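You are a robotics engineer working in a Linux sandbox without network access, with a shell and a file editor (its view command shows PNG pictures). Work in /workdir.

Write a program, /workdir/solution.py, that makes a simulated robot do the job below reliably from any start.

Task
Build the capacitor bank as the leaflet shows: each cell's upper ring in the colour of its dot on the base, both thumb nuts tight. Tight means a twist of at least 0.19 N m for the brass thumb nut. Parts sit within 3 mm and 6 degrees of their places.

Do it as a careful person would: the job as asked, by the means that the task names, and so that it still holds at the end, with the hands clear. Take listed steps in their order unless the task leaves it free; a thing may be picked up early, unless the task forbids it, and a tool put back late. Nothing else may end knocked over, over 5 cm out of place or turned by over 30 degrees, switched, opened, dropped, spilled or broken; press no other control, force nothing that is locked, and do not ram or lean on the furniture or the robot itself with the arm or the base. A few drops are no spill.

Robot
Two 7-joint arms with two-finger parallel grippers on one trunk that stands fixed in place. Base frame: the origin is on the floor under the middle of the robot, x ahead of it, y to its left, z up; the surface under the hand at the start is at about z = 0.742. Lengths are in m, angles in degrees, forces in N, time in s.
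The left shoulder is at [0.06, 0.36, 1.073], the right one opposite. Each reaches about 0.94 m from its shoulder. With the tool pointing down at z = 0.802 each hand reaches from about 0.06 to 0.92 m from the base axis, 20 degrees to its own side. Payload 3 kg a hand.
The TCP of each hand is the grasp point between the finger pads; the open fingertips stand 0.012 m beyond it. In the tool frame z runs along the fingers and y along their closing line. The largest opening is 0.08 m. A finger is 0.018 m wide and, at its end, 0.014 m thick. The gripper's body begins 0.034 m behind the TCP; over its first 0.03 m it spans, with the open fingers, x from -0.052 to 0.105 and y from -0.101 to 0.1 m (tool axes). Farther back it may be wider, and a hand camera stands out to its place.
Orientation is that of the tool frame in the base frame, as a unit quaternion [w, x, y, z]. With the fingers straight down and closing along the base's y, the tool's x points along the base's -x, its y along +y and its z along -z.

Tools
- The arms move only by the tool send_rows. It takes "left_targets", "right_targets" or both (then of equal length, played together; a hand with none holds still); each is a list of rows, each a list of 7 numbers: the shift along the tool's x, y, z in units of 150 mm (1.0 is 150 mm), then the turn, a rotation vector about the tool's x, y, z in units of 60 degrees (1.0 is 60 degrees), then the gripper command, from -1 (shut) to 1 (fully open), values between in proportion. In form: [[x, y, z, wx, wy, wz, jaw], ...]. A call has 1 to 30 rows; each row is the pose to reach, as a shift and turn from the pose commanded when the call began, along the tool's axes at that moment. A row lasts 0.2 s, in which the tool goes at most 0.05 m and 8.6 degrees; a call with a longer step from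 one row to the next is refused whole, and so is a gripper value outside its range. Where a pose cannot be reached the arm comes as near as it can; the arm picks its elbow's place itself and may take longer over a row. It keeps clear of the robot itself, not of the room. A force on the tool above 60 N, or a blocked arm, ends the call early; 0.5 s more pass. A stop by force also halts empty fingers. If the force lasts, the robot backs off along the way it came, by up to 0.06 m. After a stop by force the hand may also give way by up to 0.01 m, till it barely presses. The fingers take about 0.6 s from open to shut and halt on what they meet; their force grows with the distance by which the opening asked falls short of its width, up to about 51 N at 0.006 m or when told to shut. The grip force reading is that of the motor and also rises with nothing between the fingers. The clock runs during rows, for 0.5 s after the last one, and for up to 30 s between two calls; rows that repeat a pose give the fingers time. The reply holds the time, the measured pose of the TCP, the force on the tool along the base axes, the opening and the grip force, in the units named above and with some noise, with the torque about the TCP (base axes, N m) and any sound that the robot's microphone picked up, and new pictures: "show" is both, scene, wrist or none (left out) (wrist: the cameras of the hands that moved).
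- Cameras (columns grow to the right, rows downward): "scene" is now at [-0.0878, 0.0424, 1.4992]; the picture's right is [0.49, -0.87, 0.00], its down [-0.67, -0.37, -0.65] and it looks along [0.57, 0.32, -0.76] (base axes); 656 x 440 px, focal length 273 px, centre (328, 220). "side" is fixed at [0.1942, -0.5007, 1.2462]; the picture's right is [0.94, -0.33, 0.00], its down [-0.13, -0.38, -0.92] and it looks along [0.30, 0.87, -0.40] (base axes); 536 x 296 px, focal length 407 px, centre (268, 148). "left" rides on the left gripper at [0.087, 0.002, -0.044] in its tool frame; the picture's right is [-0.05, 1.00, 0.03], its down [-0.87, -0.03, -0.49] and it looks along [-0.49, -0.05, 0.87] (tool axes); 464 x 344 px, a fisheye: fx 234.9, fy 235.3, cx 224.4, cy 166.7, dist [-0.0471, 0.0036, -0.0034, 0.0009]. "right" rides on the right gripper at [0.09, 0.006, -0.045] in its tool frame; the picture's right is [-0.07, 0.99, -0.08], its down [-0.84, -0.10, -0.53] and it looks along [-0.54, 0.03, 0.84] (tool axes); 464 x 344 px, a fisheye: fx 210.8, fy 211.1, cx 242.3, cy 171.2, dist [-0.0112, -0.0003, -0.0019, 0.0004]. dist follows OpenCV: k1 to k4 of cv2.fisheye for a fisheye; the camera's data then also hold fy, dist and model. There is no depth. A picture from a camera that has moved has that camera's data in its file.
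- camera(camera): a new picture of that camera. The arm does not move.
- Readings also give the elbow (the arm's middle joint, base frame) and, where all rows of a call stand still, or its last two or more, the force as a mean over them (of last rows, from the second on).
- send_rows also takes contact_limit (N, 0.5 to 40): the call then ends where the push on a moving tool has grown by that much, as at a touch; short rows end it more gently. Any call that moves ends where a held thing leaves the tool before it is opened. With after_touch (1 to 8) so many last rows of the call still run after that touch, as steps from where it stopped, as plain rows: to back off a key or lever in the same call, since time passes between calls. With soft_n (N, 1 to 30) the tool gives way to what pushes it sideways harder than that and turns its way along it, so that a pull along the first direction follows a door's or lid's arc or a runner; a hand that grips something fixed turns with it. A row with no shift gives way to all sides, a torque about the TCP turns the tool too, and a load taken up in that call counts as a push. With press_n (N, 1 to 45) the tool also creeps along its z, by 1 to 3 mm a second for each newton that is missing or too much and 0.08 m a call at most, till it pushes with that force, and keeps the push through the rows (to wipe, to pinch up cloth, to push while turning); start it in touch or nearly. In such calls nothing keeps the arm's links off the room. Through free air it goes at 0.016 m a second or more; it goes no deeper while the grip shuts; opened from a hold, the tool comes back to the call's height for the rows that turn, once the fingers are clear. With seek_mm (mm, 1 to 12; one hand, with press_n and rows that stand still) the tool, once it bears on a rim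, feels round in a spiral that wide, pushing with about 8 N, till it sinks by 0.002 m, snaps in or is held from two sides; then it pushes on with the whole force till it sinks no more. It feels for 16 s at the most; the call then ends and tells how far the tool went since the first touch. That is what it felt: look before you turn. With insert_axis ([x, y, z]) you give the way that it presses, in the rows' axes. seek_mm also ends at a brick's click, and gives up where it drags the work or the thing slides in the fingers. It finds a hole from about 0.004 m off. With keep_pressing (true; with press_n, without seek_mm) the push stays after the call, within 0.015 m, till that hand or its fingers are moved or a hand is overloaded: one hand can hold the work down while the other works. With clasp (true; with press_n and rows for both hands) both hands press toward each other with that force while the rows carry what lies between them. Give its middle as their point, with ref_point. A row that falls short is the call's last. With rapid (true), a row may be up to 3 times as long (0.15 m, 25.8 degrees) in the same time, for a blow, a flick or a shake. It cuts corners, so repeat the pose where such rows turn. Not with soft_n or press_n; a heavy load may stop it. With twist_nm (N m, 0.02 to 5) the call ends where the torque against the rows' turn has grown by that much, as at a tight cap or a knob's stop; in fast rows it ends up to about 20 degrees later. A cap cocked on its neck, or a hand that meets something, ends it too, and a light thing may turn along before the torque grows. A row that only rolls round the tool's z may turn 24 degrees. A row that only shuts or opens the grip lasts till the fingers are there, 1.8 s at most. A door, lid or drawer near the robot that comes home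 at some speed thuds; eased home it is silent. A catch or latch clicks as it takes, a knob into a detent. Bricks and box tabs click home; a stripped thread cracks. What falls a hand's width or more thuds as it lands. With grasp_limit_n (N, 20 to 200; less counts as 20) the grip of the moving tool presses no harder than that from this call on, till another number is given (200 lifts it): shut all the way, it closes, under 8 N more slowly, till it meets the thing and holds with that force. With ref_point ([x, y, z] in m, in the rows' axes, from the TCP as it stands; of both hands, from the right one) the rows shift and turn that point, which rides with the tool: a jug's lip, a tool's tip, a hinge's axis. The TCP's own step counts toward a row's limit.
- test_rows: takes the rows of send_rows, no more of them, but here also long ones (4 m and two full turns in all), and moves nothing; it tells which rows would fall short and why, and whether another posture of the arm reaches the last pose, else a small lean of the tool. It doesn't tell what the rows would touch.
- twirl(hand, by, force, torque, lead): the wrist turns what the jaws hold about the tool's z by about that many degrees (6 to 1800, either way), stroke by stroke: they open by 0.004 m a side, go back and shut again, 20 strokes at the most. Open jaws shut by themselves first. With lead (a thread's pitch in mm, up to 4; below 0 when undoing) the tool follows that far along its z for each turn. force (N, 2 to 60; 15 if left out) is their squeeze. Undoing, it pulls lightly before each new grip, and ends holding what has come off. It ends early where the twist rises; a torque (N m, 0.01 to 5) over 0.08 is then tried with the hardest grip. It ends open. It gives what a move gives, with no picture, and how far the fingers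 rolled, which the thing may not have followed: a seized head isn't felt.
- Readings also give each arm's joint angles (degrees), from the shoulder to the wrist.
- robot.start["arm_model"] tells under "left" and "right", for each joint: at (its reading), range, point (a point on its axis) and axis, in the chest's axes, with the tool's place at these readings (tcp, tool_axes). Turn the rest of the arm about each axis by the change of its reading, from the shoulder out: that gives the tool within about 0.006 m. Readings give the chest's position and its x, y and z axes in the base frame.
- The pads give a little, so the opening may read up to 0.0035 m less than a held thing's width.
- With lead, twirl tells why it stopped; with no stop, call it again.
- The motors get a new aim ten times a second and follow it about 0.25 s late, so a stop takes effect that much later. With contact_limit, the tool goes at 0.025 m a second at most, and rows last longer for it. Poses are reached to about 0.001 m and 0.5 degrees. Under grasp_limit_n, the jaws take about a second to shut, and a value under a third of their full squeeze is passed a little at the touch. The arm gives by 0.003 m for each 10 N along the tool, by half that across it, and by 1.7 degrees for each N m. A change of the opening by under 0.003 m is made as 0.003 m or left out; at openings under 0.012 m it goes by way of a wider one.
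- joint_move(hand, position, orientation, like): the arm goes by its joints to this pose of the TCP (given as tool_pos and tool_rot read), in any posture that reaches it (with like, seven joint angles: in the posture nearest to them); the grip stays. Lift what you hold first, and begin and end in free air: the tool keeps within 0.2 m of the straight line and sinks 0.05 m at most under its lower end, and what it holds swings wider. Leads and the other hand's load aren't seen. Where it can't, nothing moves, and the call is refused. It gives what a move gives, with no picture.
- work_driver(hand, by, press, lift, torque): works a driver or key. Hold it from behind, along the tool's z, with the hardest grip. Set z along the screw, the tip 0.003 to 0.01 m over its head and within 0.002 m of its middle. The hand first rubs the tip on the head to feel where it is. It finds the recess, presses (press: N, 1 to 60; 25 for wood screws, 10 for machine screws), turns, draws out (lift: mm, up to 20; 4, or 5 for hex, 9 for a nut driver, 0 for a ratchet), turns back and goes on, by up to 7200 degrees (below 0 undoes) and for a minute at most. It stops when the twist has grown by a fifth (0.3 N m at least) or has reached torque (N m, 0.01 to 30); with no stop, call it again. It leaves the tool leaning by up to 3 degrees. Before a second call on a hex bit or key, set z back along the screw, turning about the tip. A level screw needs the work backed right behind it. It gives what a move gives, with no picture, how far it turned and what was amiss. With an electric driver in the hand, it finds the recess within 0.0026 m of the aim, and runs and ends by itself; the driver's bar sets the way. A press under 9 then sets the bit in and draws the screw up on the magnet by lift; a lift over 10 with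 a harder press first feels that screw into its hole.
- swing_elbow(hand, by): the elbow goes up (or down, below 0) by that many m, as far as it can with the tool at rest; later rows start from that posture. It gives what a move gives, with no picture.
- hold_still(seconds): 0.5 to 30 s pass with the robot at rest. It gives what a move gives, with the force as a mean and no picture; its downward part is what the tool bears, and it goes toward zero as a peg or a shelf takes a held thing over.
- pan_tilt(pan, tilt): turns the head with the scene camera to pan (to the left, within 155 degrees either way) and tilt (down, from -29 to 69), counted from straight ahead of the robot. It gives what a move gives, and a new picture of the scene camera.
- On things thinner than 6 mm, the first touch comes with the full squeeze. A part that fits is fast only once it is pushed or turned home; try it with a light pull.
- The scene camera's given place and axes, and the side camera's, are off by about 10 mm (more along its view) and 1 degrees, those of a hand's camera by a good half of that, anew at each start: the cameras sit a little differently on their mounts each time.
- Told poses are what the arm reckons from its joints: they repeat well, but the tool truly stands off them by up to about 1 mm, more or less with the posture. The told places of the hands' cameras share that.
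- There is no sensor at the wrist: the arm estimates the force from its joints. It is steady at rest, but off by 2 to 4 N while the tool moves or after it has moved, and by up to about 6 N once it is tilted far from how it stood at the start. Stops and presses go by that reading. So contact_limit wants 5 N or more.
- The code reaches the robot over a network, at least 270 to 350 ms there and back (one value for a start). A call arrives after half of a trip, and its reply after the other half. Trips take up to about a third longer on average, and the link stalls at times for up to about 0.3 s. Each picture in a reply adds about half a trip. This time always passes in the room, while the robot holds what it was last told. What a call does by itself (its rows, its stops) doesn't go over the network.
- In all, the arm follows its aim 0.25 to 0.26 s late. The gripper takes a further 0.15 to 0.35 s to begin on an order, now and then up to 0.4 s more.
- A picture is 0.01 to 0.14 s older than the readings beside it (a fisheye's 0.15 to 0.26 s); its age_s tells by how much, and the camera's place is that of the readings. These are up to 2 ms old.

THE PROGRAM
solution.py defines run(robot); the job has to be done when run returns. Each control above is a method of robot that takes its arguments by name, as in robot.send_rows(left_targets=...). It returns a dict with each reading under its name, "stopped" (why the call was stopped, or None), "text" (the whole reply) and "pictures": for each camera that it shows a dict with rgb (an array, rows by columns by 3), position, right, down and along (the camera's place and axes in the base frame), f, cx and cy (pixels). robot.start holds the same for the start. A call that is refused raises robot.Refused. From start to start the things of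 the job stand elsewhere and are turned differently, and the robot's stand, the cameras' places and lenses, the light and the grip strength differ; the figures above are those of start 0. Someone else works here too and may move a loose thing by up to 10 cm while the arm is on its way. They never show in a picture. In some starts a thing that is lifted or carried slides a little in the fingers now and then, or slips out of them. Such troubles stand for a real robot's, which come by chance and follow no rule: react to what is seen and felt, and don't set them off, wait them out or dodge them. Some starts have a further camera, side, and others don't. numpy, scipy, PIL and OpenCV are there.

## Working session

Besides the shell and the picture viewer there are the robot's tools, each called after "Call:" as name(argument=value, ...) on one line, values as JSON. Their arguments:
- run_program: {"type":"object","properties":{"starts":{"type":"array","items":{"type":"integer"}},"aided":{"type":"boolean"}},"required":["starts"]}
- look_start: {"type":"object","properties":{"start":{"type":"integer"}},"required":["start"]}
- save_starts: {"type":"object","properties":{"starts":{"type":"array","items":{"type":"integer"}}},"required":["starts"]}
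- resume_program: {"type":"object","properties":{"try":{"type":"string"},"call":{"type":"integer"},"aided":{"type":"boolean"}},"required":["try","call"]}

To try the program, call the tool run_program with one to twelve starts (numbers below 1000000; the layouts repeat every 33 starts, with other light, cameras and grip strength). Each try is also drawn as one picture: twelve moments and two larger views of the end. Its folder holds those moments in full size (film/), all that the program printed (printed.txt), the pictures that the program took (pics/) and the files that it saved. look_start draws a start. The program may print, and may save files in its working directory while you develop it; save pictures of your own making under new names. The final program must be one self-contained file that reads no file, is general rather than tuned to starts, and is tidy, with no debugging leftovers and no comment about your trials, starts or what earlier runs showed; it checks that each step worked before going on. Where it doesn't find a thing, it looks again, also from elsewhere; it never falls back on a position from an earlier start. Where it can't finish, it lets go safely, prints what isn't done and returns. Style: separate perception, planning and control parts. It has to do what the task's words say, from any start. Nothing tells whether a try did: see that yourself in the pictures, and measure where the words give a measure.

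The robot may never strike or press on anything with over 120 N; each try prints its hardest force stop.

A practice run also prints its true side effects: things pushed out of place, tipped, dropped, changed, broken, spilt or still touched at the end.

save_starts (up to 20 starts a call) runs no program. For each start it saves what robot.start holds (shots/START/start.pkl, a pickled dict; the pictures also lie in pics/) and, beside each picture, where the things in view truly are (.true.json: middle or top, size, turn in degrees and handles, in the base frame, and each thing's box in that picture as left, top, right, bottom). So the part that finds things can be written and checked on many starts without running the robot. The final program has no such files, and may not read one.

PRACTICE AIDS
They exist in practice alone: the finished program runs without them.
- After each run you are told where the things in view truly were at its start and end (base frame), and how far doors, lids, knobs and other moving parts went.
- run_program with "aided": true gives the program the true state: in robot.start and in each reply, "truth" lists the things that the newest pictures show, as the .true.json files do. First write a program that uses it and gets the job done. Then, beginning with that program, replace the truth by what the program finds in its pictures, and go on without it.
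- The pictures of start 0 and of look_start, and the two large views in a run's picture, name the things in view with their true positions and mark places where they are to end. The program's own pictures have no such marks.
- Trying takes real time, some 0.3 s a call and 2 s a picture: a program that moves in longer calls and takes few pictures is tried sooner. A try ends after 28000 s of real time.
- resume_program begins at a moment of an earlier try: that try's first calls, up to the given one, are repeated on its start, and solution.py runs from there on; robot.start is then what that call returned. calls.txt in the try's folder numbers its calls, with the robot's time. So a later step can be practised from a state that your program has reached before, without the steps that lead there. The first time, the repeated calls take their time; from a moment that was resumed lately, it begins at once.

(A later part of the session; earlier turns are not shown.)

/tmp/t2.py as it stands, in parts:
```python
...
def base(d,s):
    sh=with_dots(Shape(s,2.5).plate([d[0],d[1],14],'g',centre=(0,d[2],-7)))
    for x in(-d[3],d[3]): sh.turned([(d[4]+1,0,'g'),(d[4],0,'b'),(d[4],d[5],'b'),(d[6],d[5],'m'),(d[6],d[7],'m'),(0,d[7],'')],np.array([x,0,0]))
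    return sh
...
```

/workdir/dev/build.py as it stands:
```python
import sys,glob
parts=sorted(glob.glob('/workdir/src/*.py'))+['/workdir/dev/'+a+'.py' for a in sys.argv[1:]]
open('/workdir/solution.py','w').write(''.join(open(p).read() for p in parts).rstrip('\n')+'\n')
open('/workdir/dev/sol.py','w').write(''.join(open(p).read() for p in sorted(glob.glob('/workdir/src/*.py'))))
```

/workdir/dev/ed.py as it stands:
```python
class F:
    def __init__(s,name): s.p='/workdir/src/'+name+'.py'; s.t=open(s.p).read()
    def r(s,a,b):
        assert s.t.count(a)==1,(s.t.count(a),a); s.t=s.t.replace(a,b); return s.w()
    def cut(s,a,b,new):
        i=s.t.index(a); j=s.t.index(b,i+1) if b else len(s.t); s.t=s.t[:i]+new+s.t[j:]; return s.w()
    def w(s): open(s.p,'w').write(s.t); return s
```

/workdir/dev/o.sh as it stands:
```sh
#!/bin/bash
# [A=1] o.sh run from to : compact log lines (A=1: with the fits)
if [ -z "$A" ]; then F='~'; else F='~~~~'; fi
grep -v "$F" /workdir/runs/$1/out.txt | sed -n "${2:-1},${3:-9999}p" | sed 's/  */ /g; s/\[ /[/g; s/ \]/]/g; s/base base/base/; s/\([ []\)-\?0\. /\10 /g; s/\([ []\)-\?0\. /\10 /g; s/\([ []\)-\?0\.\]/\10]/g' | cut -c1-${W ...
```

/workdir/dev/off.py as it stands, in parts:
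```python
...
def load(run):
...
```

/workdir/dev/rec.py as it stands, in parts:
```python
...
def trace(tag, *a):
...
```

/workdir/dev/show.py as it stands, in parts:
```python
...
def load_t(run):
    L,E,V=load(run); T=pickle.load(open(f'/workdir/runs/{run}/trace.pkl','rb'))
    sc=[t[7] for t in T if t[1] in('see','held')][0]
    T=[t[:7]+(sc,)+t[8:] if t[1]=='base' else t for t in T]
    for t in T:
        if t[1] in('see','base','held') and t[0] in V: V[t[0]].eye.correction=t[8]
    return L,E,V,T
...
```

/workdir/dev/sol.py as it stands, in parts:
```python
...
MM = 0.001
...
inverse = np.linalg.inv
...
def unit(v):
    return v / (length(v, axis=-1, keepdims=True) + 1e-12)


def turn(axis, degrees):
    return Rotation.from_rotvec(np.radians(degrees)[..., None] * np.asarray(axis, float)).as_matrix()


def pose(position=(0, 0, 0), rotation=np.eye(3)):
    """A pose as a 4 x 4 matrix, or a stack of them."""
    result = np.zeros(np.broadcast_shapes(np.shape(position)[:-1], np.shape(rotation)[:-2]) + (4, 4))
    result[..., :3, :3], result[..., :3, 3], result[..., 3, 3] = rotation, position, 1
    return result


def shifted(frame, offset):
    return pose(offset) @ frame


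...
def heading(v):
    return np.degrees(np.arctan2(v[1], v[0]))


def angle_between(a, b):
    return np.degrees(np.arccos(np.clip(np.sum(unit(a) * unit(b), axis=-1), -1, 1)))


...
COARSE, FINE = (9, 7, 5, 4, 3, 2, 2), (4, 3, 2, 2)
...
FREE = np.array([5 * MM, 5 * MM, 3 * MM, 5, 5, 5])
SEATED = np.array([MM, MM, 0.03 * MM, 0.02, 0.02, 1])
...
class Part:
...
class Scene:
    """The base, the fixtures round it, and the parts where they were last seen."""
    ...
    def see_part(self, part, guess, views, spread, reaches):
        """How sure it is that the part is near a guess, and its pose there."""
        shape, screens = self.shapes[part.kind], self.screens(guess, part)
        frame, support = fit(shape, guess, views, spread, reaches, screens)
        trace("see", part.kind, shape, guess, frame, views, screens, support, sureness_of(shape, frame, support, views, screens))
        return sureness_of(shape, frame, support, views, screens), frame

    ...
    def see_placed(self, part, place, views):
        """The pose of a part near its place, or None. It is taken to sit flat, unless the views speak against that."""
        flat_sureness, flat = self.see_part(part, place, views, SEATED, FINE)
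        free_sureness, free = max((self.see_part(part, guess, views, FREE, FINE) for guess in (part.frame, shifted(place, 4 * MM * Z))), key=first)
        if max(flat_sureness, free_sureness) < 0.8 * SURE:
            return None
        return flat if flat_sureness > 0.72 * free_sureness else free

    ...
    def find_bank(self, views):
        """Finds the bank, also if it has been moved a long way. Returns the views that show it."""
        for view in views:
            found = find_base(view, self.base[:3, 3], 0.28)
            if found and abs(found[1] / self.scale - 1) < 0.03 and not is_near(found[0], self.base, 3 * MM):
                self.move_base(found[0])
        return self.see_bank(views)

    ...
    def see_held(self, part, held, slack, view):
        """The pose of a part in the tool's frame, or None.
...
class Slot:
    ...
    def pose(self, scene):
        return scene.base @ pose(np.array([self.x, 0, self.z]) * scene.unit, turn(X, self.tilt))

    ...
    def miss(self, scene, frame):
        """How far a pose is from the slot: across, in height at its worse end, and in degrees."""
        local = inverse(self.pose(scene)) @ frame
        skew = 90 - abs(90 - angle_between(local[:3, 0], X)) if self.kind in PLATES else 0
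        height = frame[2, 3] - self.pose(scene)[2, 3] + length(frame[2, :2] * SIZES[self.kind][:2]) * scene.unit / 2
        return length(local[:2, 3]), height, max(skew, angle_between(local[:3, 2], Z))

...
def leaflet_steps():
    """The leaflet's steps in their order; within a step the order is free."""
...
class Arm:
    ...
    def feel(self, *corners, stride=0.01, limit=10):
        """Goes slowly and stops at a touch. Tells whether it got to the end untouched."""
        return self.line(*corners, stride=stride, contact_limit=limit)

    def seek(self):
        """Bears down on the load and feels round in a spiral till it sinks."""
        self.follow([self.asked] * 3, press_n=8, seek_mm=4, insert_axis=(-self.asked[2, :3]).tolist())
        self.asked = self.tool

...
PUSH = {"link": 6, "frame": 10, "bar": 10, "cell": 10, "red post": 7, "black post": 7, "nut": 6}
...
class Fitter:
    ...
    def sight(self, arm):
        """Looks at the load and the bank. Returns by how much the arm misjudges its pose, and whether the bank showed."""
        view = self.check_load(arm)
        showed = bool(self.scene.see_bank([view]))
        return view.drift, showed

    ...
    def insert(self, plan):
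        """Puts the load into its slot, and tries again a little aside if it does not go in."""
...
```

```bash
cd /workdir/dev && export OMP_NUM_THREADS=1 OPENBLAS_NUM_THREADS=1 && python3 - <<'E'
from ed import F
j=F('j_job')
j.cut('    def lower(','    def insert(','''    def sink(self, plan, tool, goal):
        """Lowers the load toward a height over its slot, till it touches. Returns the height at which it is seen."""
        arm, slot, height = plan.arm, plan.slot, (plan.arm.asked - tool)[2, 3]
        heights = min(goal + 0.02, height), min(goal, height)
        arm.feel(*[shifted(arm.asked, (to - height) * Z) for to in heights], stride=[5 * MM, 1.5 * MM], limit=PUSH[slot.kind])
        across, above, askew = slot.miss(self.scene, self.sight(arm)[0] @ arm.load.frame)
        trace("note", "sink", (arm.tool - tool)[:3, 3] * 1e3, bool(arm.stopped), "miss", np.array([across * 1e3, above * 1e3, askew]))
        return above if across < 6 * MM else np.inf

    def lower(self, plan, tool):
        """Lowers the load into its slot, feeling for the way in where it catches. Tells whether it got home."""
        arm, ledges = plan.arm, np.array(plan.slot.ledges) * self.scene.unit
        arm.feel(shifted(tool, (arm.asked - tool)[2, 3] * Z), shifted(tool, (ledges[0] + 2.5 * MM) * Z))
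        if plan.slot.kind in BEAMS:  # caught at one end, a beam would swivel in the fingers rather than stop the arm
            return all(self.sink(plan, tool, goal) < goal + 6 * MM for goal in (ledges[0] - 9 * MM, -MM))
        above = self.sink(plan, tool, -MM)
        for _ in ledges:
            if 0.58 * ledges[-1] < above < ledges[0] + 3 * MM:
                arm.seek()
                above = self.sink(plan, tool, -MM)
        return above < 0.58 * ledges[-1]

''')
j.r('ASIDE if slot.kind in ("frame", "bar")','ASIDE if slot.kind in BEAMS')
F('f_aleaflet').r('(12, 5)','(17, 5)').r('SPACER_HEIGHT, 10)','SPACER_HEIGHT,)').r('- 80, 8)','- 80,)')
F('b_shapes').r('''PLATES = ("link", "frame", "bar")''','''BEAMS = ("frame", "bar")
PLATES = ("link", *BEAMS)''')
e=F('e_find'); e.t=e.t.replace('in ("frame", "bar")','in BEAMS'); e.w()
E
python3 build.py rec; (python3 mock.py 0 0 0 > ../v/a.txt 2>&1 & python3 mock.py 11 0.03 2 > ../v/b.txt 2>&1; wait); tail -25 ../v/a.txt | cut -c1-150| paste -sd';'; echo; tail -50 ../v/b.txt | cut -c1-150 | paste -sd';'
```

```text
left hand: link to lower link 2;left hand: link to lower link 3;left hand: link to lower link 1;left hand: frame to cell frame;left hand: cell to cell 5;left hand: cell to a free spot;left hand: cell to cell 3;left hand: cell to a free spot;left hand: cell to cell 1;left hand: cell to cell 2;left hand: cell to cell 4;left hand: cell to cell 6;left hand: link to upper link 1;left hand: link to upper link 2;left hand: black post to black post;left hand: red post to red post;left hand: bar to clamp bar;left hand: nut to left thumb nut;left hand: nut to a free spot;left hand: nut to right thumb nut;the bank is built;461 calls 848 s

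right hand: link to lower link 2;left hand: link to lower link 3;left hand: link to lower link 1;left hand: frame to cell frame;trouble: the frame has slipped;left hand: cell to cell 3;trouble: the cell is not where it was;left hand: cell to cell 3;trouble: the cell is not where it was;left hand: cell to a free spot;left hand: cell to cell 3;left hand: cell to a free spot;left hand: cell to cell 5;trouble: the cell 5 is not to be seen in its place;left hand: cell to a free spot;right hand: cell to cell 1;left hand: cell to cell 2;trouble: the cell has slipped;left hand: cell to cell 2;left hand: cell to cell 6;right hand: link to upper link 2;right hand: link to upper link 1;left hand: red post to red post;right hand: black post to black post;left hand: bar to clamp bar;left hand: nut to left thumb nut;right hand: nut to right thumb nut;trouble: the nut has slipped;trouble: the nut has slipped;right hand: nut to right thumb nut;the bank is built;611 calls 1105 s
```

Call:
run_program(starts=[14,15,16,18,19,20], aided=true)

```text
start 14: the program ran to its end; ended at 157 s after 90 calls; force stops 0; side effects: none; picture: runs/015_start14/film.png
truly, at the start (base frame, m): blue cell middle [0.643, 0.458, 0.746], turned 103.0 degrees; blue cell middle [0.458, 0.313, 0.771], turned 155.0 degrees; blue cell middle [0.539, 0.363, 0.771], turned 152.0 degrees; blue cell middle [0.474, 0.465, 0.746], turned -25.0 degrees; blue cell middle [0.801, 0.457, 0.746], turned 157.0 degrees; blue cell middle [0.591, 0.283, 0.771], turned 58.0 degrees; copper link middle [0.479, -0.192, 0.747], turned -78.0 degrees; copper link middle [0.53, -0.187, 0.747], turned 97.0 degrees; copper link middle [0.575, -0.191, 0.747], turned -89.0 degrees; copper link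 middle [0.63, -0.181, 0.747], turned 109.0 degrees; copper link middle [0.674, -0.184, 0.747], turned 121.0 degrees; cell frame middle [0.508, 0.104, 0.734], turned -93.0 degrees; clamp bar middle [0.426, 0.06, 0.734], turned -85.0 degrees; red terminal post middle [0.695, -0.083, 0.74], turned 159.0 degrees; black terminal post middle [0.459, -0.314, 0.74], turned 119.0 degrees; brass thumb nut middle [0.585, -0.29, 0.736], turned 8.0 degrees
truly, at the end (base frame, m): blue cell middle [0.643, 0.458, 0.746], turned 103.0 degrees; blue cell middle [0.458, 0.313, 0.771], turned 155.0 degrees; blue cell middle [0.539, 0.363, 0.771], turned 152.0 degrees; blue cell middle [0.474, 0.465, 0.746], turned -25.0 degrees; blue cell middle [0.801, 0.457, 0.746], turned 157.0 degrees; blue cell middle [0.591, 0.283, 0.771], turned 58.0 degrees; copper link middle [0.479, -0.192, 0.747], turned -78.0 degrees; copper link middle [0.528, -0.087, 0.733], turned -1.0 degrees; copper link middle [0.575, -0.191, 0.747], turned -89.0 degrees; copper link middle [0.63, -0.181, 0.747], turned 109.0 degrees; copper link middle [0.674, -0.184, 0.747], turned 121.0 degrees; cell frame middle [0.508, 0.104, 0.734], turned -93.0 degrees; clamp bar middle [0.426, 0.06, 0.734], turned -85.0 degrees; red terminal post middle [0.695, -0.083, 0.74], turned 159.0 degrees; black terminal post middle [0.459, -0.314, 0.74], turned 119.0 degrees; brass thumb nut middle [0.585, -0.29, 0.736], turned 8.0 degrees
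TypeError: can't multiply sequence by non-int of type 'numpy.bool'
cpu 19.2

start 15: the program ran to its end; ended at 157 s after 91 calls; force stops 0; side effects: none; picture: runs/015_start15/film.png
truly, at the start (base frame, m): blue cell middle [0.338, 0.364, 0.762], turned 160.0 degrees; blue cell middle [0.435, 0.327, 0.79], turned 37.0 degrees; blue cell middle [0.52, 0.394, 0.79], turned 88.0 degrees; blue cell middle [0.699, 0.438, 0.762], turned 28.0 degrees; blue cell middle [0.319, 0.282, 0.762], turned 92.0 degrees; blue cell middle [0.59, 0.31, 0.79], turned 51.0 degrees; copper link middle [0.362, -0.173, 0.76], turned 109.0 degrees; copper link middle [0.407, -0.178, 0.76], turned -73.0 degrees; copper link middle [0.457, -0.175, 0.76], turned -99.0 degrees; copper link middle [0.509, -0.169, 0.76], turned -72.0 degrees; copper link middle [0.558, -0.163, 0.76], turned -90.0 degrees; cell frame middle [0.419, 0.09, 0.748], turned -90.0 degrees; clamp bar middle [0.349, 0.072, 0.747], turned -90.0 degrees; red terminal post middle [0.499, -0.268, 0.755], turned 131.0 degrees; black terminal post middle [0.539, -0.337, 0.755], turned 49.0 degrees; brass thumb nut middle [0.621, -0.169, 0.75], turned 108.0 degrees
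truly, at the end (base frame, m): blue cell middle [0.338, 0.364, 0.762], turned 160.0 degrees; blue cell middle [0.435, 0.327, 0.79], turned 37.0 degrees; blue cell middle [0.52, 0.394, 0.79], turned 88.0 degrees; blue cell middle [0.699, 0.438, 0.762], turned 28.0 degrees; blue cell middle [0.319, 0.282, 0.762], turned 92.0 degrees; blue cell middle [0.59, 0.31, 0.79], turned 51.0 degrees; copper link middle [0.362, -0.173, 0.76], turned 109.0 degrees; copper link middle [0.407, -0.178, 0.76], turned -73.0 degrees; copper link middle [0.457, -0.175, 0.76], turned -99.0 degrees; copper link middle [0.509, -0.169, 0.76], turned -72.0 degrees; copper link middle [0.628, -0.261, 0.746], turned -136.0 degrees; cell frame middle [0.419, 0.09, 0.748], turned -90.0 degrees; clamp bar middle [0.349, 0.072, 0.747], turned -90.0 degrees; red terminal post middle [0.499, -0.268, 0.755], turned 131.0 degrees; black terminal post middle [0.539, -0.337, 0.755], turned 49.0 degrees; brass thumb nut middle [0.621, -0.169, 0.75], turned 108.0 degrees
TypeError: can't multiply sequence by non-int of type 'numpy.bool'
cpu 18.8

start 16: the program ran to its end; ended at 184 s after 96 calls; force stops 0; side effects: none; picture: runs/015_start16/film.png
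truly, at the start (base frame, m): blue cell middle [0.7, 0.596, 0.768], turned -170.0 degrees; blue cell middle [0.579, 0.447, 0.795], turned 55.0 degrees; blue cell middle [0.665, 0.509, 0.795], turned -50.0 degrees; blue cell middle [0.915, 0.474, 0.768], turned 2.0 degrees; blue cell middle [0.502, 0.389, 0.768], turned 47.0 degrees; blue cell middle [0.73, 0.424, 0.795], turned 143.0 degrees; copper link middle [0.612, -0.068, 0.766], turned -116.0 degrees; copper link middle [0.665, -0.071, 0.766], turned 75.0 degrees; copper link middle [0.715, -0.074, 0.766], turned 87.0 degrees; copper link middle [0.761, -0.077, 0.766], turned -105.0 degrees; copper link middle [0.81, -0.079, 0.766], turned 95.0 degrees; cell frame middle [0.619, 0.192, 0.754], turned -85.0 degrees; clamp bar middle [0.547, 0.136, 0.754], turned -88.0 degrees; red terminal post middle [0.835, 0.156, 0.761], turned -139.0 degrees; black terminal post middle [0.697, -0.187, 0.761], turned -139.0 degrees; brass thumb nut middle [0.541, -0.086, 0.756], turned -138.0 degrees
truly, at the end (base frame, m): blue cell middle [0.7, 0.596, 0.768], turned -170.0 degrees; blue cell middle [0.579, 0.447, 0.795], turned 55.0 degrees; blue cell middle [0.665, 0.509, 0.795], turned -50.0 degrees; blue cell middle [0.915, 0.474, 0.768], turned 2.0 degrees; blue cell middle [0.502, 0.389, 0.768], turned 47.0 degrees; blue cell middle [0.73, 0.424, 0.795], turned 143.0 degrees; copper link middle [0.566, -0.144, 0.753], turned 3.0 degrees; copper link middle [0.665, -0.071, 0.766], turned 75.0 degrees; copper link middle [0.715, -0.074, 0.766], turned 87.0 degrees; copper link middle [0.761, -0.077, 0.766], turned -105.0 degrees; copper link middle [0.81, -0.079, 0.766], turned 95.0 degrees; cell frame middle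 [0.619, 0.192, 0.754], turned -85.0 degrees; clamp bar middle [0.547, 0.136, 0.754], turned -88.0 degrees; red terminal post middle [0.835, 0.156, 0.761], turned -139.0 degrees; black terminal post middle [0.697, -0.187, 0.761], turned -139.0 degrees; brass thumb nut middle [0.541, -0.086, 0.756], turned -138.0 degrees
TypeError: can't multiply sequence by non-int of type 'numpy.bool'
cpu 23.2

start 18: the program ran to its end; ended at 181 s after 99 calls; force stops 0; side effects: none; picture: runs/015_start18/film.png
truly, at the start (base frame, m): blue cell middle [0.886, 0.254, 0.757], turned 43.0 degrees; blue cell middle [0.578, 0.234, 0.783], turned -77.0 degrees; blue cell middle [0.674, 0.267, 0.783], turned -8.0 degrees; blue cell middle [0.5, 0.237, 0.757], turned -27.0 degrees; blue cell middle [0.719, 0.336, 0.757], turned 74.0 degrees; blue cell middle [0.71, 0.173, 0.783], turned 52.0 degrees; copper link middle [0.415, -0.227, 0.756], turned 70.0 degrees; copper link middle [0.458, -0.244, 0.756], turned -109.0 degrees; copper link middle [0.51, -0.257, 0.756], turned -102.0 degrees; copper link middle [0.559, -0.258, 0.756], turned 78.0 degrees; copper link middle [0.602, -0.271, 0.756], turned -104.0 degrees; cell frame middle [0.513, 0.007, 0.745], turned -98.0 degrees; clamp bar middle [0.443, 0.074, 0.744], turned -95.0 degrees; red terminal post middle [0.393, -0.318, 0.751], turned 135.0 degrees; black terminal post middle [0.677, -0.301, 0.751], turned 166.0 degrees; brass thumb nut middle [0.684, -0.39, 0.747], turned 10.0 degrees
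truly, at the end (base frame, m): blue cell middle [0.886, 0.254, 0.757], turned 43.0 degrees; blue cell middle [0.578, 0.234, 0.783], turned -77.0 degrees; blue cell middle [0.674, 0.267, 0.783], turned -8.0 degrees; blue cell middle [0.5, 0.237, 0.757], turned -27.0 degrees; blue cell middle [0.719, 0.336, 0.757], turned 74.0 degrees; blue cell middle [0.71, 0.173, 0.783], turned 52.0 degrees; copper link middle [0.415, -0.227, 0.756], turned 70.0 degrees; copper link middle [0.458, -0.244, 0.756], turned -109.0 degrees; copper link middle [0.539, -0.358, 0.743], turned 167.0 degrees; copper link middle [0.559, -0.258, 0.756], turned 78.0 degrees; copper link middle [0.602, -0.271, 0.756], turned -104.0 degrees; cell frame middle [0.513, 0.007, 0.745], turned -98.0 degrees; clamp bar middle [0.443, 0.074, 0.744], turned -95.0 degrees; red terminal post middle [0.393, -0.318, 0.751], turned 135.0 degrees; black terminal post middle [0.677, -0.301, 0.751], turned 166.0 degrees; brass thumb nut middle [0.684, -0.39, 0.747], turned 10.0 degrees
TypeError: can't multiply sequence by non-int of type 'numpy.bool'
cpu 25.1

start 19: the program ran to its end; ended at 159 s after 90 calls; force stops 0; side effects: none; picture: runs/015_start19/film.png
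truly, at the start (base frame, m): blue cell middle [0.476, 0.582, 0.749], turned -167.0 degrees; blue cell middle [0.38, 0.379, 0.776], turned 90.0 degrees; blue cell middle [0.442, 0.467, 0.776], turned -27.0 degrees; blue cell middle [0.697, 0.455, 0.749], turned 29.0 degrees; blue cell middle [0.405, 0.549, 0.749], turned 98.0 degrees; blue cell middle [0.531, 0.409, 0.776], turned 0.0 degrees; copper link middle [0.34, -0.108, 0.746], turned 107.0 degrees; copper link middle [0.386, -0.096, 0.746], turned -56.0 degrees; copper link middle [0.436, -0.084, 0.746], turned -82.0 degrees; copper link middle [0.486, -0.075, 0.746], turned 91.0 degrees; copper link middle [0.536, -0.061, 0.746], turned 69.0 degrees; cell frame middle [0.403, 0.147, 0.735], turned 100.0 degrees; clamp bar middle [0.326, 0.142, 0.734], turned -74.0 degrees; red terminal post middle [0.4, -0.23, 0.742], turned 8.0 degrees; black terminal post middle [0.649, -0.217, 0.742], turned -29.0 degrees; brass thumb nut middle [0.482, -0.199, 0.737], turned -98.0 degrees
truly, at the end (base frame, m): blue cell middle [0.476, 0.582, 0.749], turned -167.0 degrees; blue cell middle [0.38, 0.379, 0.776], turned 90.0 degrees; blue cell middle [0.442, 0.467, 0.776], turned -27.0 degrees; blue cell middle [0.697, 0.455, 0.749], turned 29.0 degrees; blue cell middle [0.405, 0.549, 0.749], turned 98.0 degrees; blue cell middle [0.531, 0.409, 0.776], turned 0.0 degrees; copper link middle [0.34, -0.108, 0.746], turned 107.0 degrees; copper link middle [0.387, -0.096, 0.746], turned -56.0 degrees; copper link middle [0.436, -0.084, 0.746], turned -82.0 degrees; copper link middle [0.487, -0.075, 0.746], turned 91.0 degrees; copper link middle [0.565, -0.155, 0.733], turned 8.0 degrees; cell frame middle [0.403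, 0.147, 0.735], turned 100.0 degrees; clamp bar middle [0.326, 0.142, 0.734], turned -74.0 degrees; red terminal post middle [0.4, -0.23, 0.742], turned 8.0 degrees; black terminal post middle [0.649, -0.217, 0.742], turned -29.0 degrees; brass thumb nut middle [0.482, -0.199, 0.737], turned -98.0 degrees
TypeError: can't multiply sequence by non-int of type 'numpy.bool'
cpu 21.5

start 20: the program ran to its end; ended at 177 s after 99 calls; force stops 0; side effects: none; picture: runs/015_start20/film.png
truly, at the start (base frame, m): blue cell middle [0.325, 0.692, 0.765], turned 0.0 degrees; blue cell middle [0.42, 0.641, 0.788], turned 84.0 degrees; blue cell middle [0.481, 0.712, 0.788], turned -86.0 degrees; blue cell middle [0.645, 0.756, 0.765], turned -174.0 degrees; blue cell middle [0.493, 0.792, 0.765], turned -70.0 degrees; blue cell middle [0.553, 0.653, 0.788], turned -140.0 degrees; copper link middle [0.476, 0.133, 0.766], turned -97.0 degrees; copper link middle [0.529, 0.129, 0.766], turned 77.0 degrees; copper link middle [0.577, 0.121, 0.766], turned -81.0 degrees; copper link middle [0.632, 0.125, 0.766], turned 117.0 degrees; copper link middle [0.692, 0.116, 0.766], turned -116.0 degrees; cell frame middle [0.471, 0.355, 0.753], turned -74.0 degrees; clamp bar middle [0.382, 0.365, 0.752], turned -88.0 degrees; red terminal post middle [0.375, 0.166, 0.759], turned 14.0 degrees; black terminal post middle [0.763, 0.09, 0.759], turned -10.0 degrees; brass thumb nut middle [0.455, 0.01, 0.755], turned -20.0 degrees
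truly, at the end (base frame, m): blue cell middle [0.325, 0.692, 0.765], turned 0.0 degrees; blue cell middle [0.42, 0.641, 0.788], turned 84.0 degrees; blue cell middle [0.481, 0.712, 0.788], turned -86.0 degrees; blue cell middle [0.645, 0.756, 0.765], turned -174.0 degrees; blue cell middle [0.493, 0.792, 0.765], turned -70.0 degrees; blue cell middle [0.553, 0.653, 0.788], turned -140.0 degrees; copper link middle [0.476, 0.133, 0.766], turned -97.0 degrees; copper link middle [0.529, 0.129, 0.766], turned 77.0 degrees; copper link middle [0.577, 0.121, 0.766], turned -81.0 degrees; copper link middle [0.632, 0.125, 0.766], turned 117.0 degrees; copper link middle [0.438, 0.24, 0.751], turned -81.0 degrees; cell frame middle [0.471, 0.355, 0.753], turned -74.0 degrees; clamp bar middle [0.382, 0.365, 0.752], turned -88.0 degrees; red terminal post middle [0.375, 0.166, 0.759], turned 14.0 degrees; black terminal post middle [0.763, 0.09, 0.759], turned -10.0 degrees; brass thumb nut middle [0.455, 0.01, 0.755], turned -20.0 degrees
TypeError: can't multiply sequence by non-int of type 'numpy.bool'
cpu 25.4
```

```bash
cd /workdir/dev && export OMP_NUM_THREADS=1 OPENBLAS_NUM_THREADS=1 && python3 - <<'E'
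from ed import F
F('e_find').r("(20, 14) * (slack > 3) + COARSE","(20, 14, *COARSE) if slack > 3 else COARSE")
E
python3 build.py rec; for s in 14 16; do A=1 ./o.sh 015_start$s 1 6; done
cat > tperc.py <<'E'
from show import *
import time
for st in (12,26,1,9):
    L,E,V,T=load_t(f'013_start{st}'); sc=[t[7] for t in T if t[1]=='see'][0]; base=None; slots={s.name:s for s in sum(leaflet_steps(),[])}; n=0
    for k,t in enumerate(T):
        if t[1]=='plan': plan=t
        if t[1]=='base' and t[6]>.5: base=t[4]
        if t[1]=='see' and T[k-1][1]=='base' and T[k-1][0]==t[0] and n<5:
            n+=1; S=Scene(pose(np.r_[base[:2,3],[x for x in T if x[1]=='base'][0][3][2,3]],turn(Z,heading(base[:3,0]))),sc); S.fixtures={}; vs=[V[i] for i in sorted(V) if i<=t[0]][-2:]; part=Part(t[2],t[3]); S.parts=[part]; slot=slots[plan[6]]
            vs=S.find_bank(vs); a=S.see_part(part,slot.pose(S),vs,SEATED,FINE); b=[S.see_part(part,g,vs,FREE,FINE) for g in (part.frame,shifted(slot.pose(S),4*MM*Z))]; c=S.see_part(part,shifted(slot.pose(S),-4*MM*Z),vs,SEATED,FINE)
            f=S.see_placed(part,slot.pose(S),vs); print(st,t[0],slot.name,'flat %.2f free %.2f %.2f wrong %.2f'%(a[0],b[0][0],b[1][0],c[0]),(np.array(slot.miss(S,f))*[1e3,1e3,1]).round(1),(np.array(slot.miss(S,b[0][1]))*[1e3,1e3,1]).round(1))
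        if t[1]=='held' and t[2]=='cell' and t[6]<.4 and T[k-1][1]=='see':
            S=Scene(base,sc); S.fixtures={}; part=Part('cell',T[k-1][3]); sq=inverse(plan[5]); axes=sq[:3,2],(inverse(plan[3])@part.frame)[:3,2]; sl=angle_between(*axes); h=pose(rotation=turn(unit(np.cross(*axes)),.7*sl))@sq
            import sol; sol.trace=lambda *a:print('   sup',a[7]); h2=S.see_held(part,h,sl,V[t[0]]); sol.trace=lambda *a:0; print('skew',sl,h[:3,2],None if h2 is None else h2[:3,2])
E
python3 tperc.py
```

```text
right hand: link to lower link 2
 [75] t=102 cost 0.2 at [529.88 -187.9 749.67] tilt 0/0 grip [0 0 9.47]
 [78] ~see link d [0.4 -1.4 0] r [0 0 -0.6] sup 0.77 0.58
 [78] ~see link d [0.4 -1.4 0] r [0 0 -0.6] sup 0.77 0.58
 [80] ~see link d [-0.4 0.4 -1.1] r [0 0 0.3] sup 0.77 0.59
 [80] ~see link d [-0.4 0.4 -1.1] r [0 0 0.3] sup 0.77 0.59
left hand: link to lower link 2
 [80] t=118 cost 0.6 at [610.9 -66.74 766.5] tilt 0/0 grip [0 0 9.12]
 [84] ~see link d [1.4 0.2 0] r [0 0 0] sup 0.80 0.37
 [84] ~see link d [1.4 0.2 0] r [0 0 0] sup 0.80 0.36
 [86] ~see link d [-0.3 -1. 0.1] r [0 0 0.1] sup 0.74 0.39
 [86] ~see link d [-0.3 -1. 0.1] r [0 0 0.1] sup 0.73 0.38
12 243 lower link 1 flat 0.54 free 0.54 0.54 wrong 0.35 [ 0.  -0.   0.1] [0.1 1.  3.4]
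12 305 lower link 2 flat 0.67 free 0.67 0.74 wrong 0.64 [ 0.3 -0.   0.1] [ 0.5 -0.9  1.3]
12 344 lower link 3 flat 0.62 free 0.66 0.64 wrong 0.37 [ 0.2 -0.   0.3] [ 0.2 -0.1  1.8]
12 371 cell frame flat 0.62 free 0.63 0.63 wrong 0.26 [0.5 0.  0.1] [0.5 0.8 1.4]
12 407 cell 5 flat 0.61 free 0.67 0.69 wrong 0.64 [0.9 0.  0. ] [ 0.8 -2.   1.8]
   sup 0.8214608252172065
skew 14.000000000459593 [-0.8072  0.1702 -0.5652] [-0.7986  0.2482 -0.5483]
26 243 lower link 2 flat 0.42 free 0.42 0.41 wrong 0.39 [ 0.7 -0.   0.5] [ 0.5 -0.2  1.3]
26 287 lower link 3 flat 0.55 free 0.55 0.54 wrong 0.36 [ 0.6 -0.   0. ] [ 0.7 -0.2  1.5]
26 361 lower link 1 flat 0.63 free 0.64 0.62 wrong 0.33 [ 0.7 -0.   0.1] [1.  1.6 6.3]
26 388 cell frame flat 0.54 free 0.56 0.54 wrong 0.43 [1.4 0.  0. ] [1.7 0.8 0.7]
   sup 0.7628641896066661
skew 14.000000000459647 [-0.6759  0.1676 -0.7177] [-0.6842  0.1404 -0.7157]Traceback (most recent call last):
  File "/workdir/dev/tperc.py", line 11, in <module>
    f=S.see_placed(part,slot.pose(S),vs); print(st,t[0],slot.name,'flat %.2f free %.2f %.2f wrong %.2f'%(a[0],b[0][0],b[1][0],c[0]),(np.array(slot.miss(S,f))*[1e3,1e3,1]).round(1),(np.array(slot.miss(S,b[0][1]))*[1e3,1e3,1]).round(1))
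                                                                                                                                              ~~~~~~~~~^^^^^
  File "/workdir/dev/sol.py", line 1156, in miss
    local = inverse(self.pose(scene)) @ frame
            ~~~~~~~~~~~~~~~~~~~~~~~~~~^~~~~~~
ValueError: matmul: Input operand 1 does not have enough dimensions (has 0, gufunc core with signature (n?,k),(k,m?)->(n?,m?) requires 1)
```

```bash
cd /workdir && ls && wc -l src/*.py
```

```text
dev
pics
runs
shots
solution.py
src
start0
v
    92 src/a_head.py
   286 src/b_shapes.py
   142 src/c_view.py
    87 src/d_fit.py
   105 src/d_gcal.py
   410 src/e_find.py
    55 src/f_aleaflet.py
   111 src/f_kin.py
   326 src/g_plan.py
    95 src/h_arm.py
   147 src/i_move.py
   259 src/j_job.py
  2115 total
```

```bash
cd /workdir && cat src/j_job.py
```

```text
# ======================================================================================
# The job: handling parts
# ======================================================================================

PUSH = {"link": 6, "frame": 10, "bar": 10, "cell": 10, "red post": 7, "black post": 7, "nut": 6}
ASIDE = np.array([(0, 0), (0, 0), (1.3, 0), (-1.3, 0), (0, 1.2), (0, -1.2), (2.6, 0), (-2.6, 0)]) * MM


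class Fitter:
    """Takes parts, builds them in and sets them down, and checks each of these moves."""

    def __init__(self, mover):
        self.mover, self.planner, self.scene = mover, mover.planner, mover.scene

    def close_in(self, plan, height_doubt):
        """Looks at the part that is to be taken, and moves the planned grip along with it."""
        part, seen = plan.part, self.scene.see_resting(plan.part, plan.arm.look(), height_doubt)
        if seen is None:
            raise Trouble(f"the {part.kind} is not where it was")
        tool, part.frame = seen @ inverse(part.frame) @ plan.take, seen
        if not is_near(tool, plan.take, 8 * MM):
            raise Trouble(f"the {part.kind} has moved a little")
        plan.take = tool

    def take(self, plan):
        arm, part, near = plan.arm, plan.part, 0.03 * way_out(plan.take)
        self.mover.go_over(arm, shifted(plan.take, near))
        gap = finger_gaps(self.scene.solids(part), plan.take[None], plan.grip.width)[0]
        arm.set_fingers(plan.grip.width + max(gap, GAPS[-1]))
        self.close_in(plan, 0.1 * MM)
        self.mover.descend(arm, shifted(plan.take, near))
        self.close_in(plan, 0.6 * MM)
        arm.feel(shifted(plan.take, 0.9 * near), plan.take, stride=5 * MM, limit=8)
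        if not arm.is_at(plan.take, 3 * MM):
            raise Trouble(f"the fingers did not get round the {part.kind}")
        arm.set_fingers(0)
        trace("note", "grip", arm.opening * 1e3, plan.grip.width * 1e3, gap * 1e3)
        if not -5 * MM < arm.opening - plan.grip.width < 10 * MM:
            arm.set_fingers(plan.grip.width + max(gap, GAPS[-1]))
            raise Trouble(f"the fingers did not close on the {part.kind}")
        square = shifted(inverse(plan.grip.tool), (inverse(arm.tool) @ plan.take)[:3, 3] * [1, 0, 1])
        axes = square[:3, 2], (inverse(plan.take) @ part.frame)[:3, 2]
        arm.load, arm.slack = part, angle_between(*axes)
        arm.held = pose(rotation=turn(unit(np.cross(*axes)), 0.7 * arm.slack)) @ square
        self.mover.ascend(arm)
        self.check_load(arm)

    def check_load(self, arm):
        """Looks how the part lies in the fingers. Returns that view."""
        view = arm.look()
        held = None if arm.dropped() else self.scene.see_held(arm.load, arm.held, arm.slack, view)
        if held is None:
            raise Trouble(f"the {arm.load.kind} has slipped")
        arm.held, arm.load.frame = held, arm.tool @ held
        return view

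    def sight(self, arm):
        """Looks at the load and the bank. Returns by how much the arm misjudges its pose, and whether the bank showed."""
        view = self.check_load(arm)
        showed = bool(self.scene.see_bank([view]))
        return view.drift, showed

    def aim(self, plan, drift):
        """The tool pose that puts the load into its slot."""
        tool = inverse(drift) @ plan.slot.aim(self.scene) @ plan.spin @ inverse(plan.arm.held)
        if not (plan.holds_as_planned() or self.planner.allows(plan, tool)):
            raise Trouble(f"the {plan.part.kind} has slid too far in the fingers")
        return tool

    def bring_over_slot(self, plan):
        """Brings the load to just over its slot."""
        arm, slot, scene = plan.arm, plan.slot, self.scene
        plan.spin = inverse(slot.pose(scene)) @ plan.leave @ inverse(plan.grip.tool)
        self.mover.go_over(arm, shifted(plan.leave, -0.1 * scene.base[:3, 1] * (slot.kind == "bar")))  # a bar would hide the bank
        drift, showed = self.sight(arm)
        if not (showed or plan.tries):
            raise Trouble("the bank is not where it was")
        if slot.kind == "bar":
            self.mover.go_over(arm, plan.leave)
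        self.mover.descend(arm, shifted(self.aim(plan, drift), (slot.ledges[0] * scene.unit + (14 if slot.kind == "cell" else 6) * MM) * Z))

    def sink(self, plan, tool, goal):
        """Lowers the load toward a height over its slot, till it touches. Returns the height at which it is seen."""
        arm, slot, height = plan.arm, plan.slot, (plan.arm.asked - tool)[2, 3]
        heights = min(goal + 0.02, height), min(goal, height)
        arm.feel(*[shifted(arm.asked, (to - height) * Z) for to in heights], stride=[5 * MM, 1.5 * MM], limit=PUSH[slot.kind])
        across, above, askew = slot.miss(self.scene, self.sight(arm)[0] @ arm.load.frame)
        trace("note", "sink", (arm.tool - tool)[:3, 3] * 1e3, bool(arm.stopped), "miss", np.array([across * 1e3, above * 1e3, askew]))
        return above if across < 6 * MM else np.inf

    def lower(self, plan, tool):
        """Lowers the load into its slot, feeling for the way in where it catches. Tells whether it got home."""
        arm, ledges = plan.arm, np.array(plan.slot.ledges) * self.scene.unit
        arm.feel(shifted(tool, (arm.asked - tool)[2, 3] * Z), shifted(tool, (ledges[0] + 2.5 * MM) * Z))
        if plan.slot.kind in BEAMS:  # caught at one end, a beam would swivel in the fingers rather than stop the arm
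            return all(self.sink(plan, tool, goal) < goal + 6 * MM for goal in (ledges[0] - 9 * MM, -MM))
        above = self.sink(plan, tool, -MM)
        for _ in ledges:
            if 0.58 * ledges[-1] < above < ledges[0] + 3 * MM:
                arm.seek()
                above = self.sink(plan, tool, -MM)
        return above < 0.58 * ledges[-1]

    def insert(self, plan):
        """Puts the load into its slot, and tries again a little aside if it does not go in."""
        arm, slot = plan.arm, plan.slot
        line_of_sight = turn(Z, heading(plan.leave[:3, :3] @ arm.eye.mount[:3, 3]))[:, :2]
        for aside in ASIDE if slot.kind in BEAMS else ASIDE[:4]:
            tool = shifted(self.aim(plan, self.sight(arm)[0]), line_of_sight @ aside)
            if self.lower(plan, tool):
                return
            arm.feel(shifted(arm.asked, max((tool - arm.asked)[2, 3] + slot.ledges[0] * self.scene.unit + 6 * MM, 4 * MM) * Z), limit=20)
        raise Trouble(f"the {slot.name} does not go in")

    def let_go(self, plan):
        arm = plan.arm
        gap = finger_gaps(self.scene.solids(plan.part), arm.tool[None], plan.grip.width)[0]
        arm.set_fingers(max(plan.grip.width, arm.opening) + np.clip(gap, GAPS[-1], GAPS[1]))
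        plan.part.frame, arm.load = arm.tool @ arm.held, None

    def screw_on(self, plan):
        arm, slot = plan.arm, plan.slot
        tool, ledge = self.aim(plan, self.sight(arm)[0]), slot.ledges[0] * self.scene.unit
        arm.feel(shifted(tool, (arm.asked - tool)[2, 3] * Z), shifted(tool, (ledge + 2.5 * MM) * Z))
        arm.feel(shifted(tool, (ledge - 6 * MM) * Z), stride=1.5 * MM, limit=6)
        self.sight(arm)
        trace("note", "nut on", (arm.tool - tool)[:3, 3] * 1e3, arm.force)
        for _ in range(6):
            arm.call("twirl", hand=arm.side, by=1080, torque=0.25, lead=1.0)
            trace("note", "twirl", (arm.tool - tool)[:3, 3] * 1e3, arm.force, arm.opening)
            arm.look()
            if arm.stopped:
                break
        arm.load.frame, arm.load = arm.tool @ arm.held, None
        arm.asked, arm.asked_opening = arm.tool, arm.opening

    def build_in(self, plan):
        self.bring_over_slot(plan)
        if plan.slot.kind == "nut":
            self.screw_on(plan)
        else:
            self.insert(plan)
            self.let_go(plan)
        self.mover.ascend(plan.arm)

    def set_down(self, plan):
        arm, part = plan.arm, plan.part
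        self.mover.go_over(arm, plan.leave)
        tool = plan.leave @ inverse(plan.grip.tool) @ inverse(arm.held)
        self.mover.descend(arm, shifted(tool, 0.025 * Z))
        arm.feel(shifted(tool, 5 * MM * Z), shifted(tool, -3 * MM * Z), stride=[5 * MM, 1.5 * MM], limit=6)
        if arm.dropped() or (arm.tool - tool)[2, 3] > 8 * MM:
            raise Trouble(f"the {part.kind} did not get down to its spot")
        self.let_go(plan)
        part.frame = settled(part.kind, self.scene.shapes[part.kind], part.frame, self.scene.bench)
        self.mover.ascend(arm)


# ======================================================================================
# The job: the leaflet's steps
# ======================================================================================

class Job:
    def __init__(self, robot):
        head = robot.start["pictures"]["scene"]
        looked_at = head["position"] + head["along"] * (ROUGH_BASE_TOP - head["position"][2]) / head["along"][2]
        self.arms, self.steps = [Arm(robot, "left"), Arm(robot, "right")], leaflet_steps()
        self.scene = Scene(pose(looked_at, turn(Z, -90)), 1.0)
        self.planner = Planner(self.scene, self.arms)
        self.mover = Mover(self.planner)
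        self.lookout, self.fitter = Lookout(self.mover), Fitter(self.mover)
        self.plan = None  # the transfer that was last begun

    def do(self):
        self.lookout.survey()
        for step in self.steps:
            self.complete(step)

    def complete(self, step):
        self.planner.failures = []
        for _ in range(10 + 3 * len(step)):
            slots = [slot for slot in step if slot.part is None]
            if not slots:
                return
            trace("state", self)
            try:
                self.advance(slots)
            except Trouble as trouble:
                print(f"trouble: {trouble}")
                self.recover(slots)
        raise Trouble("there were too many troubles")

    def advance(self, slots):
        """Brings one part into one of the slots, or nearer to it."""
        if self.plan and self.plan.arm.load:
            self.plan = self.planner.onward(self.plan, slots if self.plan.tries < 2 else [])
        else:
            self.lookout.search(slots)
            self.plan = None
            self.plan = self.planner.choose(slots)
            print(f"{self.plan.arm.side} hand: {self.plan.part.kind} to {self.plan.slot.name if self.plan.slot else 'a free spot'}")
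            trace("plan", self.plan)
            self.fitter.take(self.plan)
            if not self.plan.holds_as_planned():
                self.plan = self.planner.onward(self.plan, slots if self.plan.slot else [])
        trace("plan", self.plan)
        if self.plan.slot:
            self.fitter.build_in(self.plan)
            self.lookout.inspect(self.plan.slot, self.plan.part)
        else:
            self.fitter.set_down(self.plan)

    def recover(self, slots):
        """Gets the hand clear, looks anew at where the trouble was, and accepts parts that have come to sit right."""
        plan, scene = self.plan, self.scene
        scene.hints = [Part(slot.kind, slot.pose(scene)) for slot in slots]
        try:
            if plan:
                self.planner.failures.append(plan.leave if plan.arm.load else plan.take)
                plan.tries, point = plan.tries + 1, plan.arm.tool[:3, 3]
                self.mover.ascend(plan.arm)
                if plan.arm.load and plan.arm.dropped():
                    scene.parts.remove(plan.part)
                    plan.arm.load = None
                elif plan.arm.load:
                    self.mover.park(plan.arm)
                    plan.part.frame = plan.arm.tool @ plan.arm.held
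                self.lookout.review(point)
            else:
                for part in scene.loose(slots[0].kind):
                    self.lookout.review(part.frame[:3, 3])
            for slot in slots:
                for part in scene.loose(slot.kind):
                    if slot.part is None and slot.fits(scene, part, 2):
                        self.lookout.inspect(slot, part)
        except Trouble as trouble:
            print(f"trouble: {trouble}")

    def wind_down(self):
        """Sets down what is still held, takes both hands clear, and tells what is not done."""
        try:
            if self.plan and self.plan.arm.load:
                self.fitter.set_down(self.planner.onward(self.plan, []))
            for arm in self.arms:
                self.mover.park(arm)
        except Trouble as trouble:
            print(f"trouble: {trouble}")
        undone = [slot.name for step in self.steps for slot in step if slot.part is None]
        print(f"not done: {', '.join(undone)}" if undone else "the bank is built")


def run(robot):
    job = Job(robot)
    try:
        job.do()
    except Trouble as trouble:
        print(f"giving up: {trouble}")
    finally:
        job.wind_down()
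```

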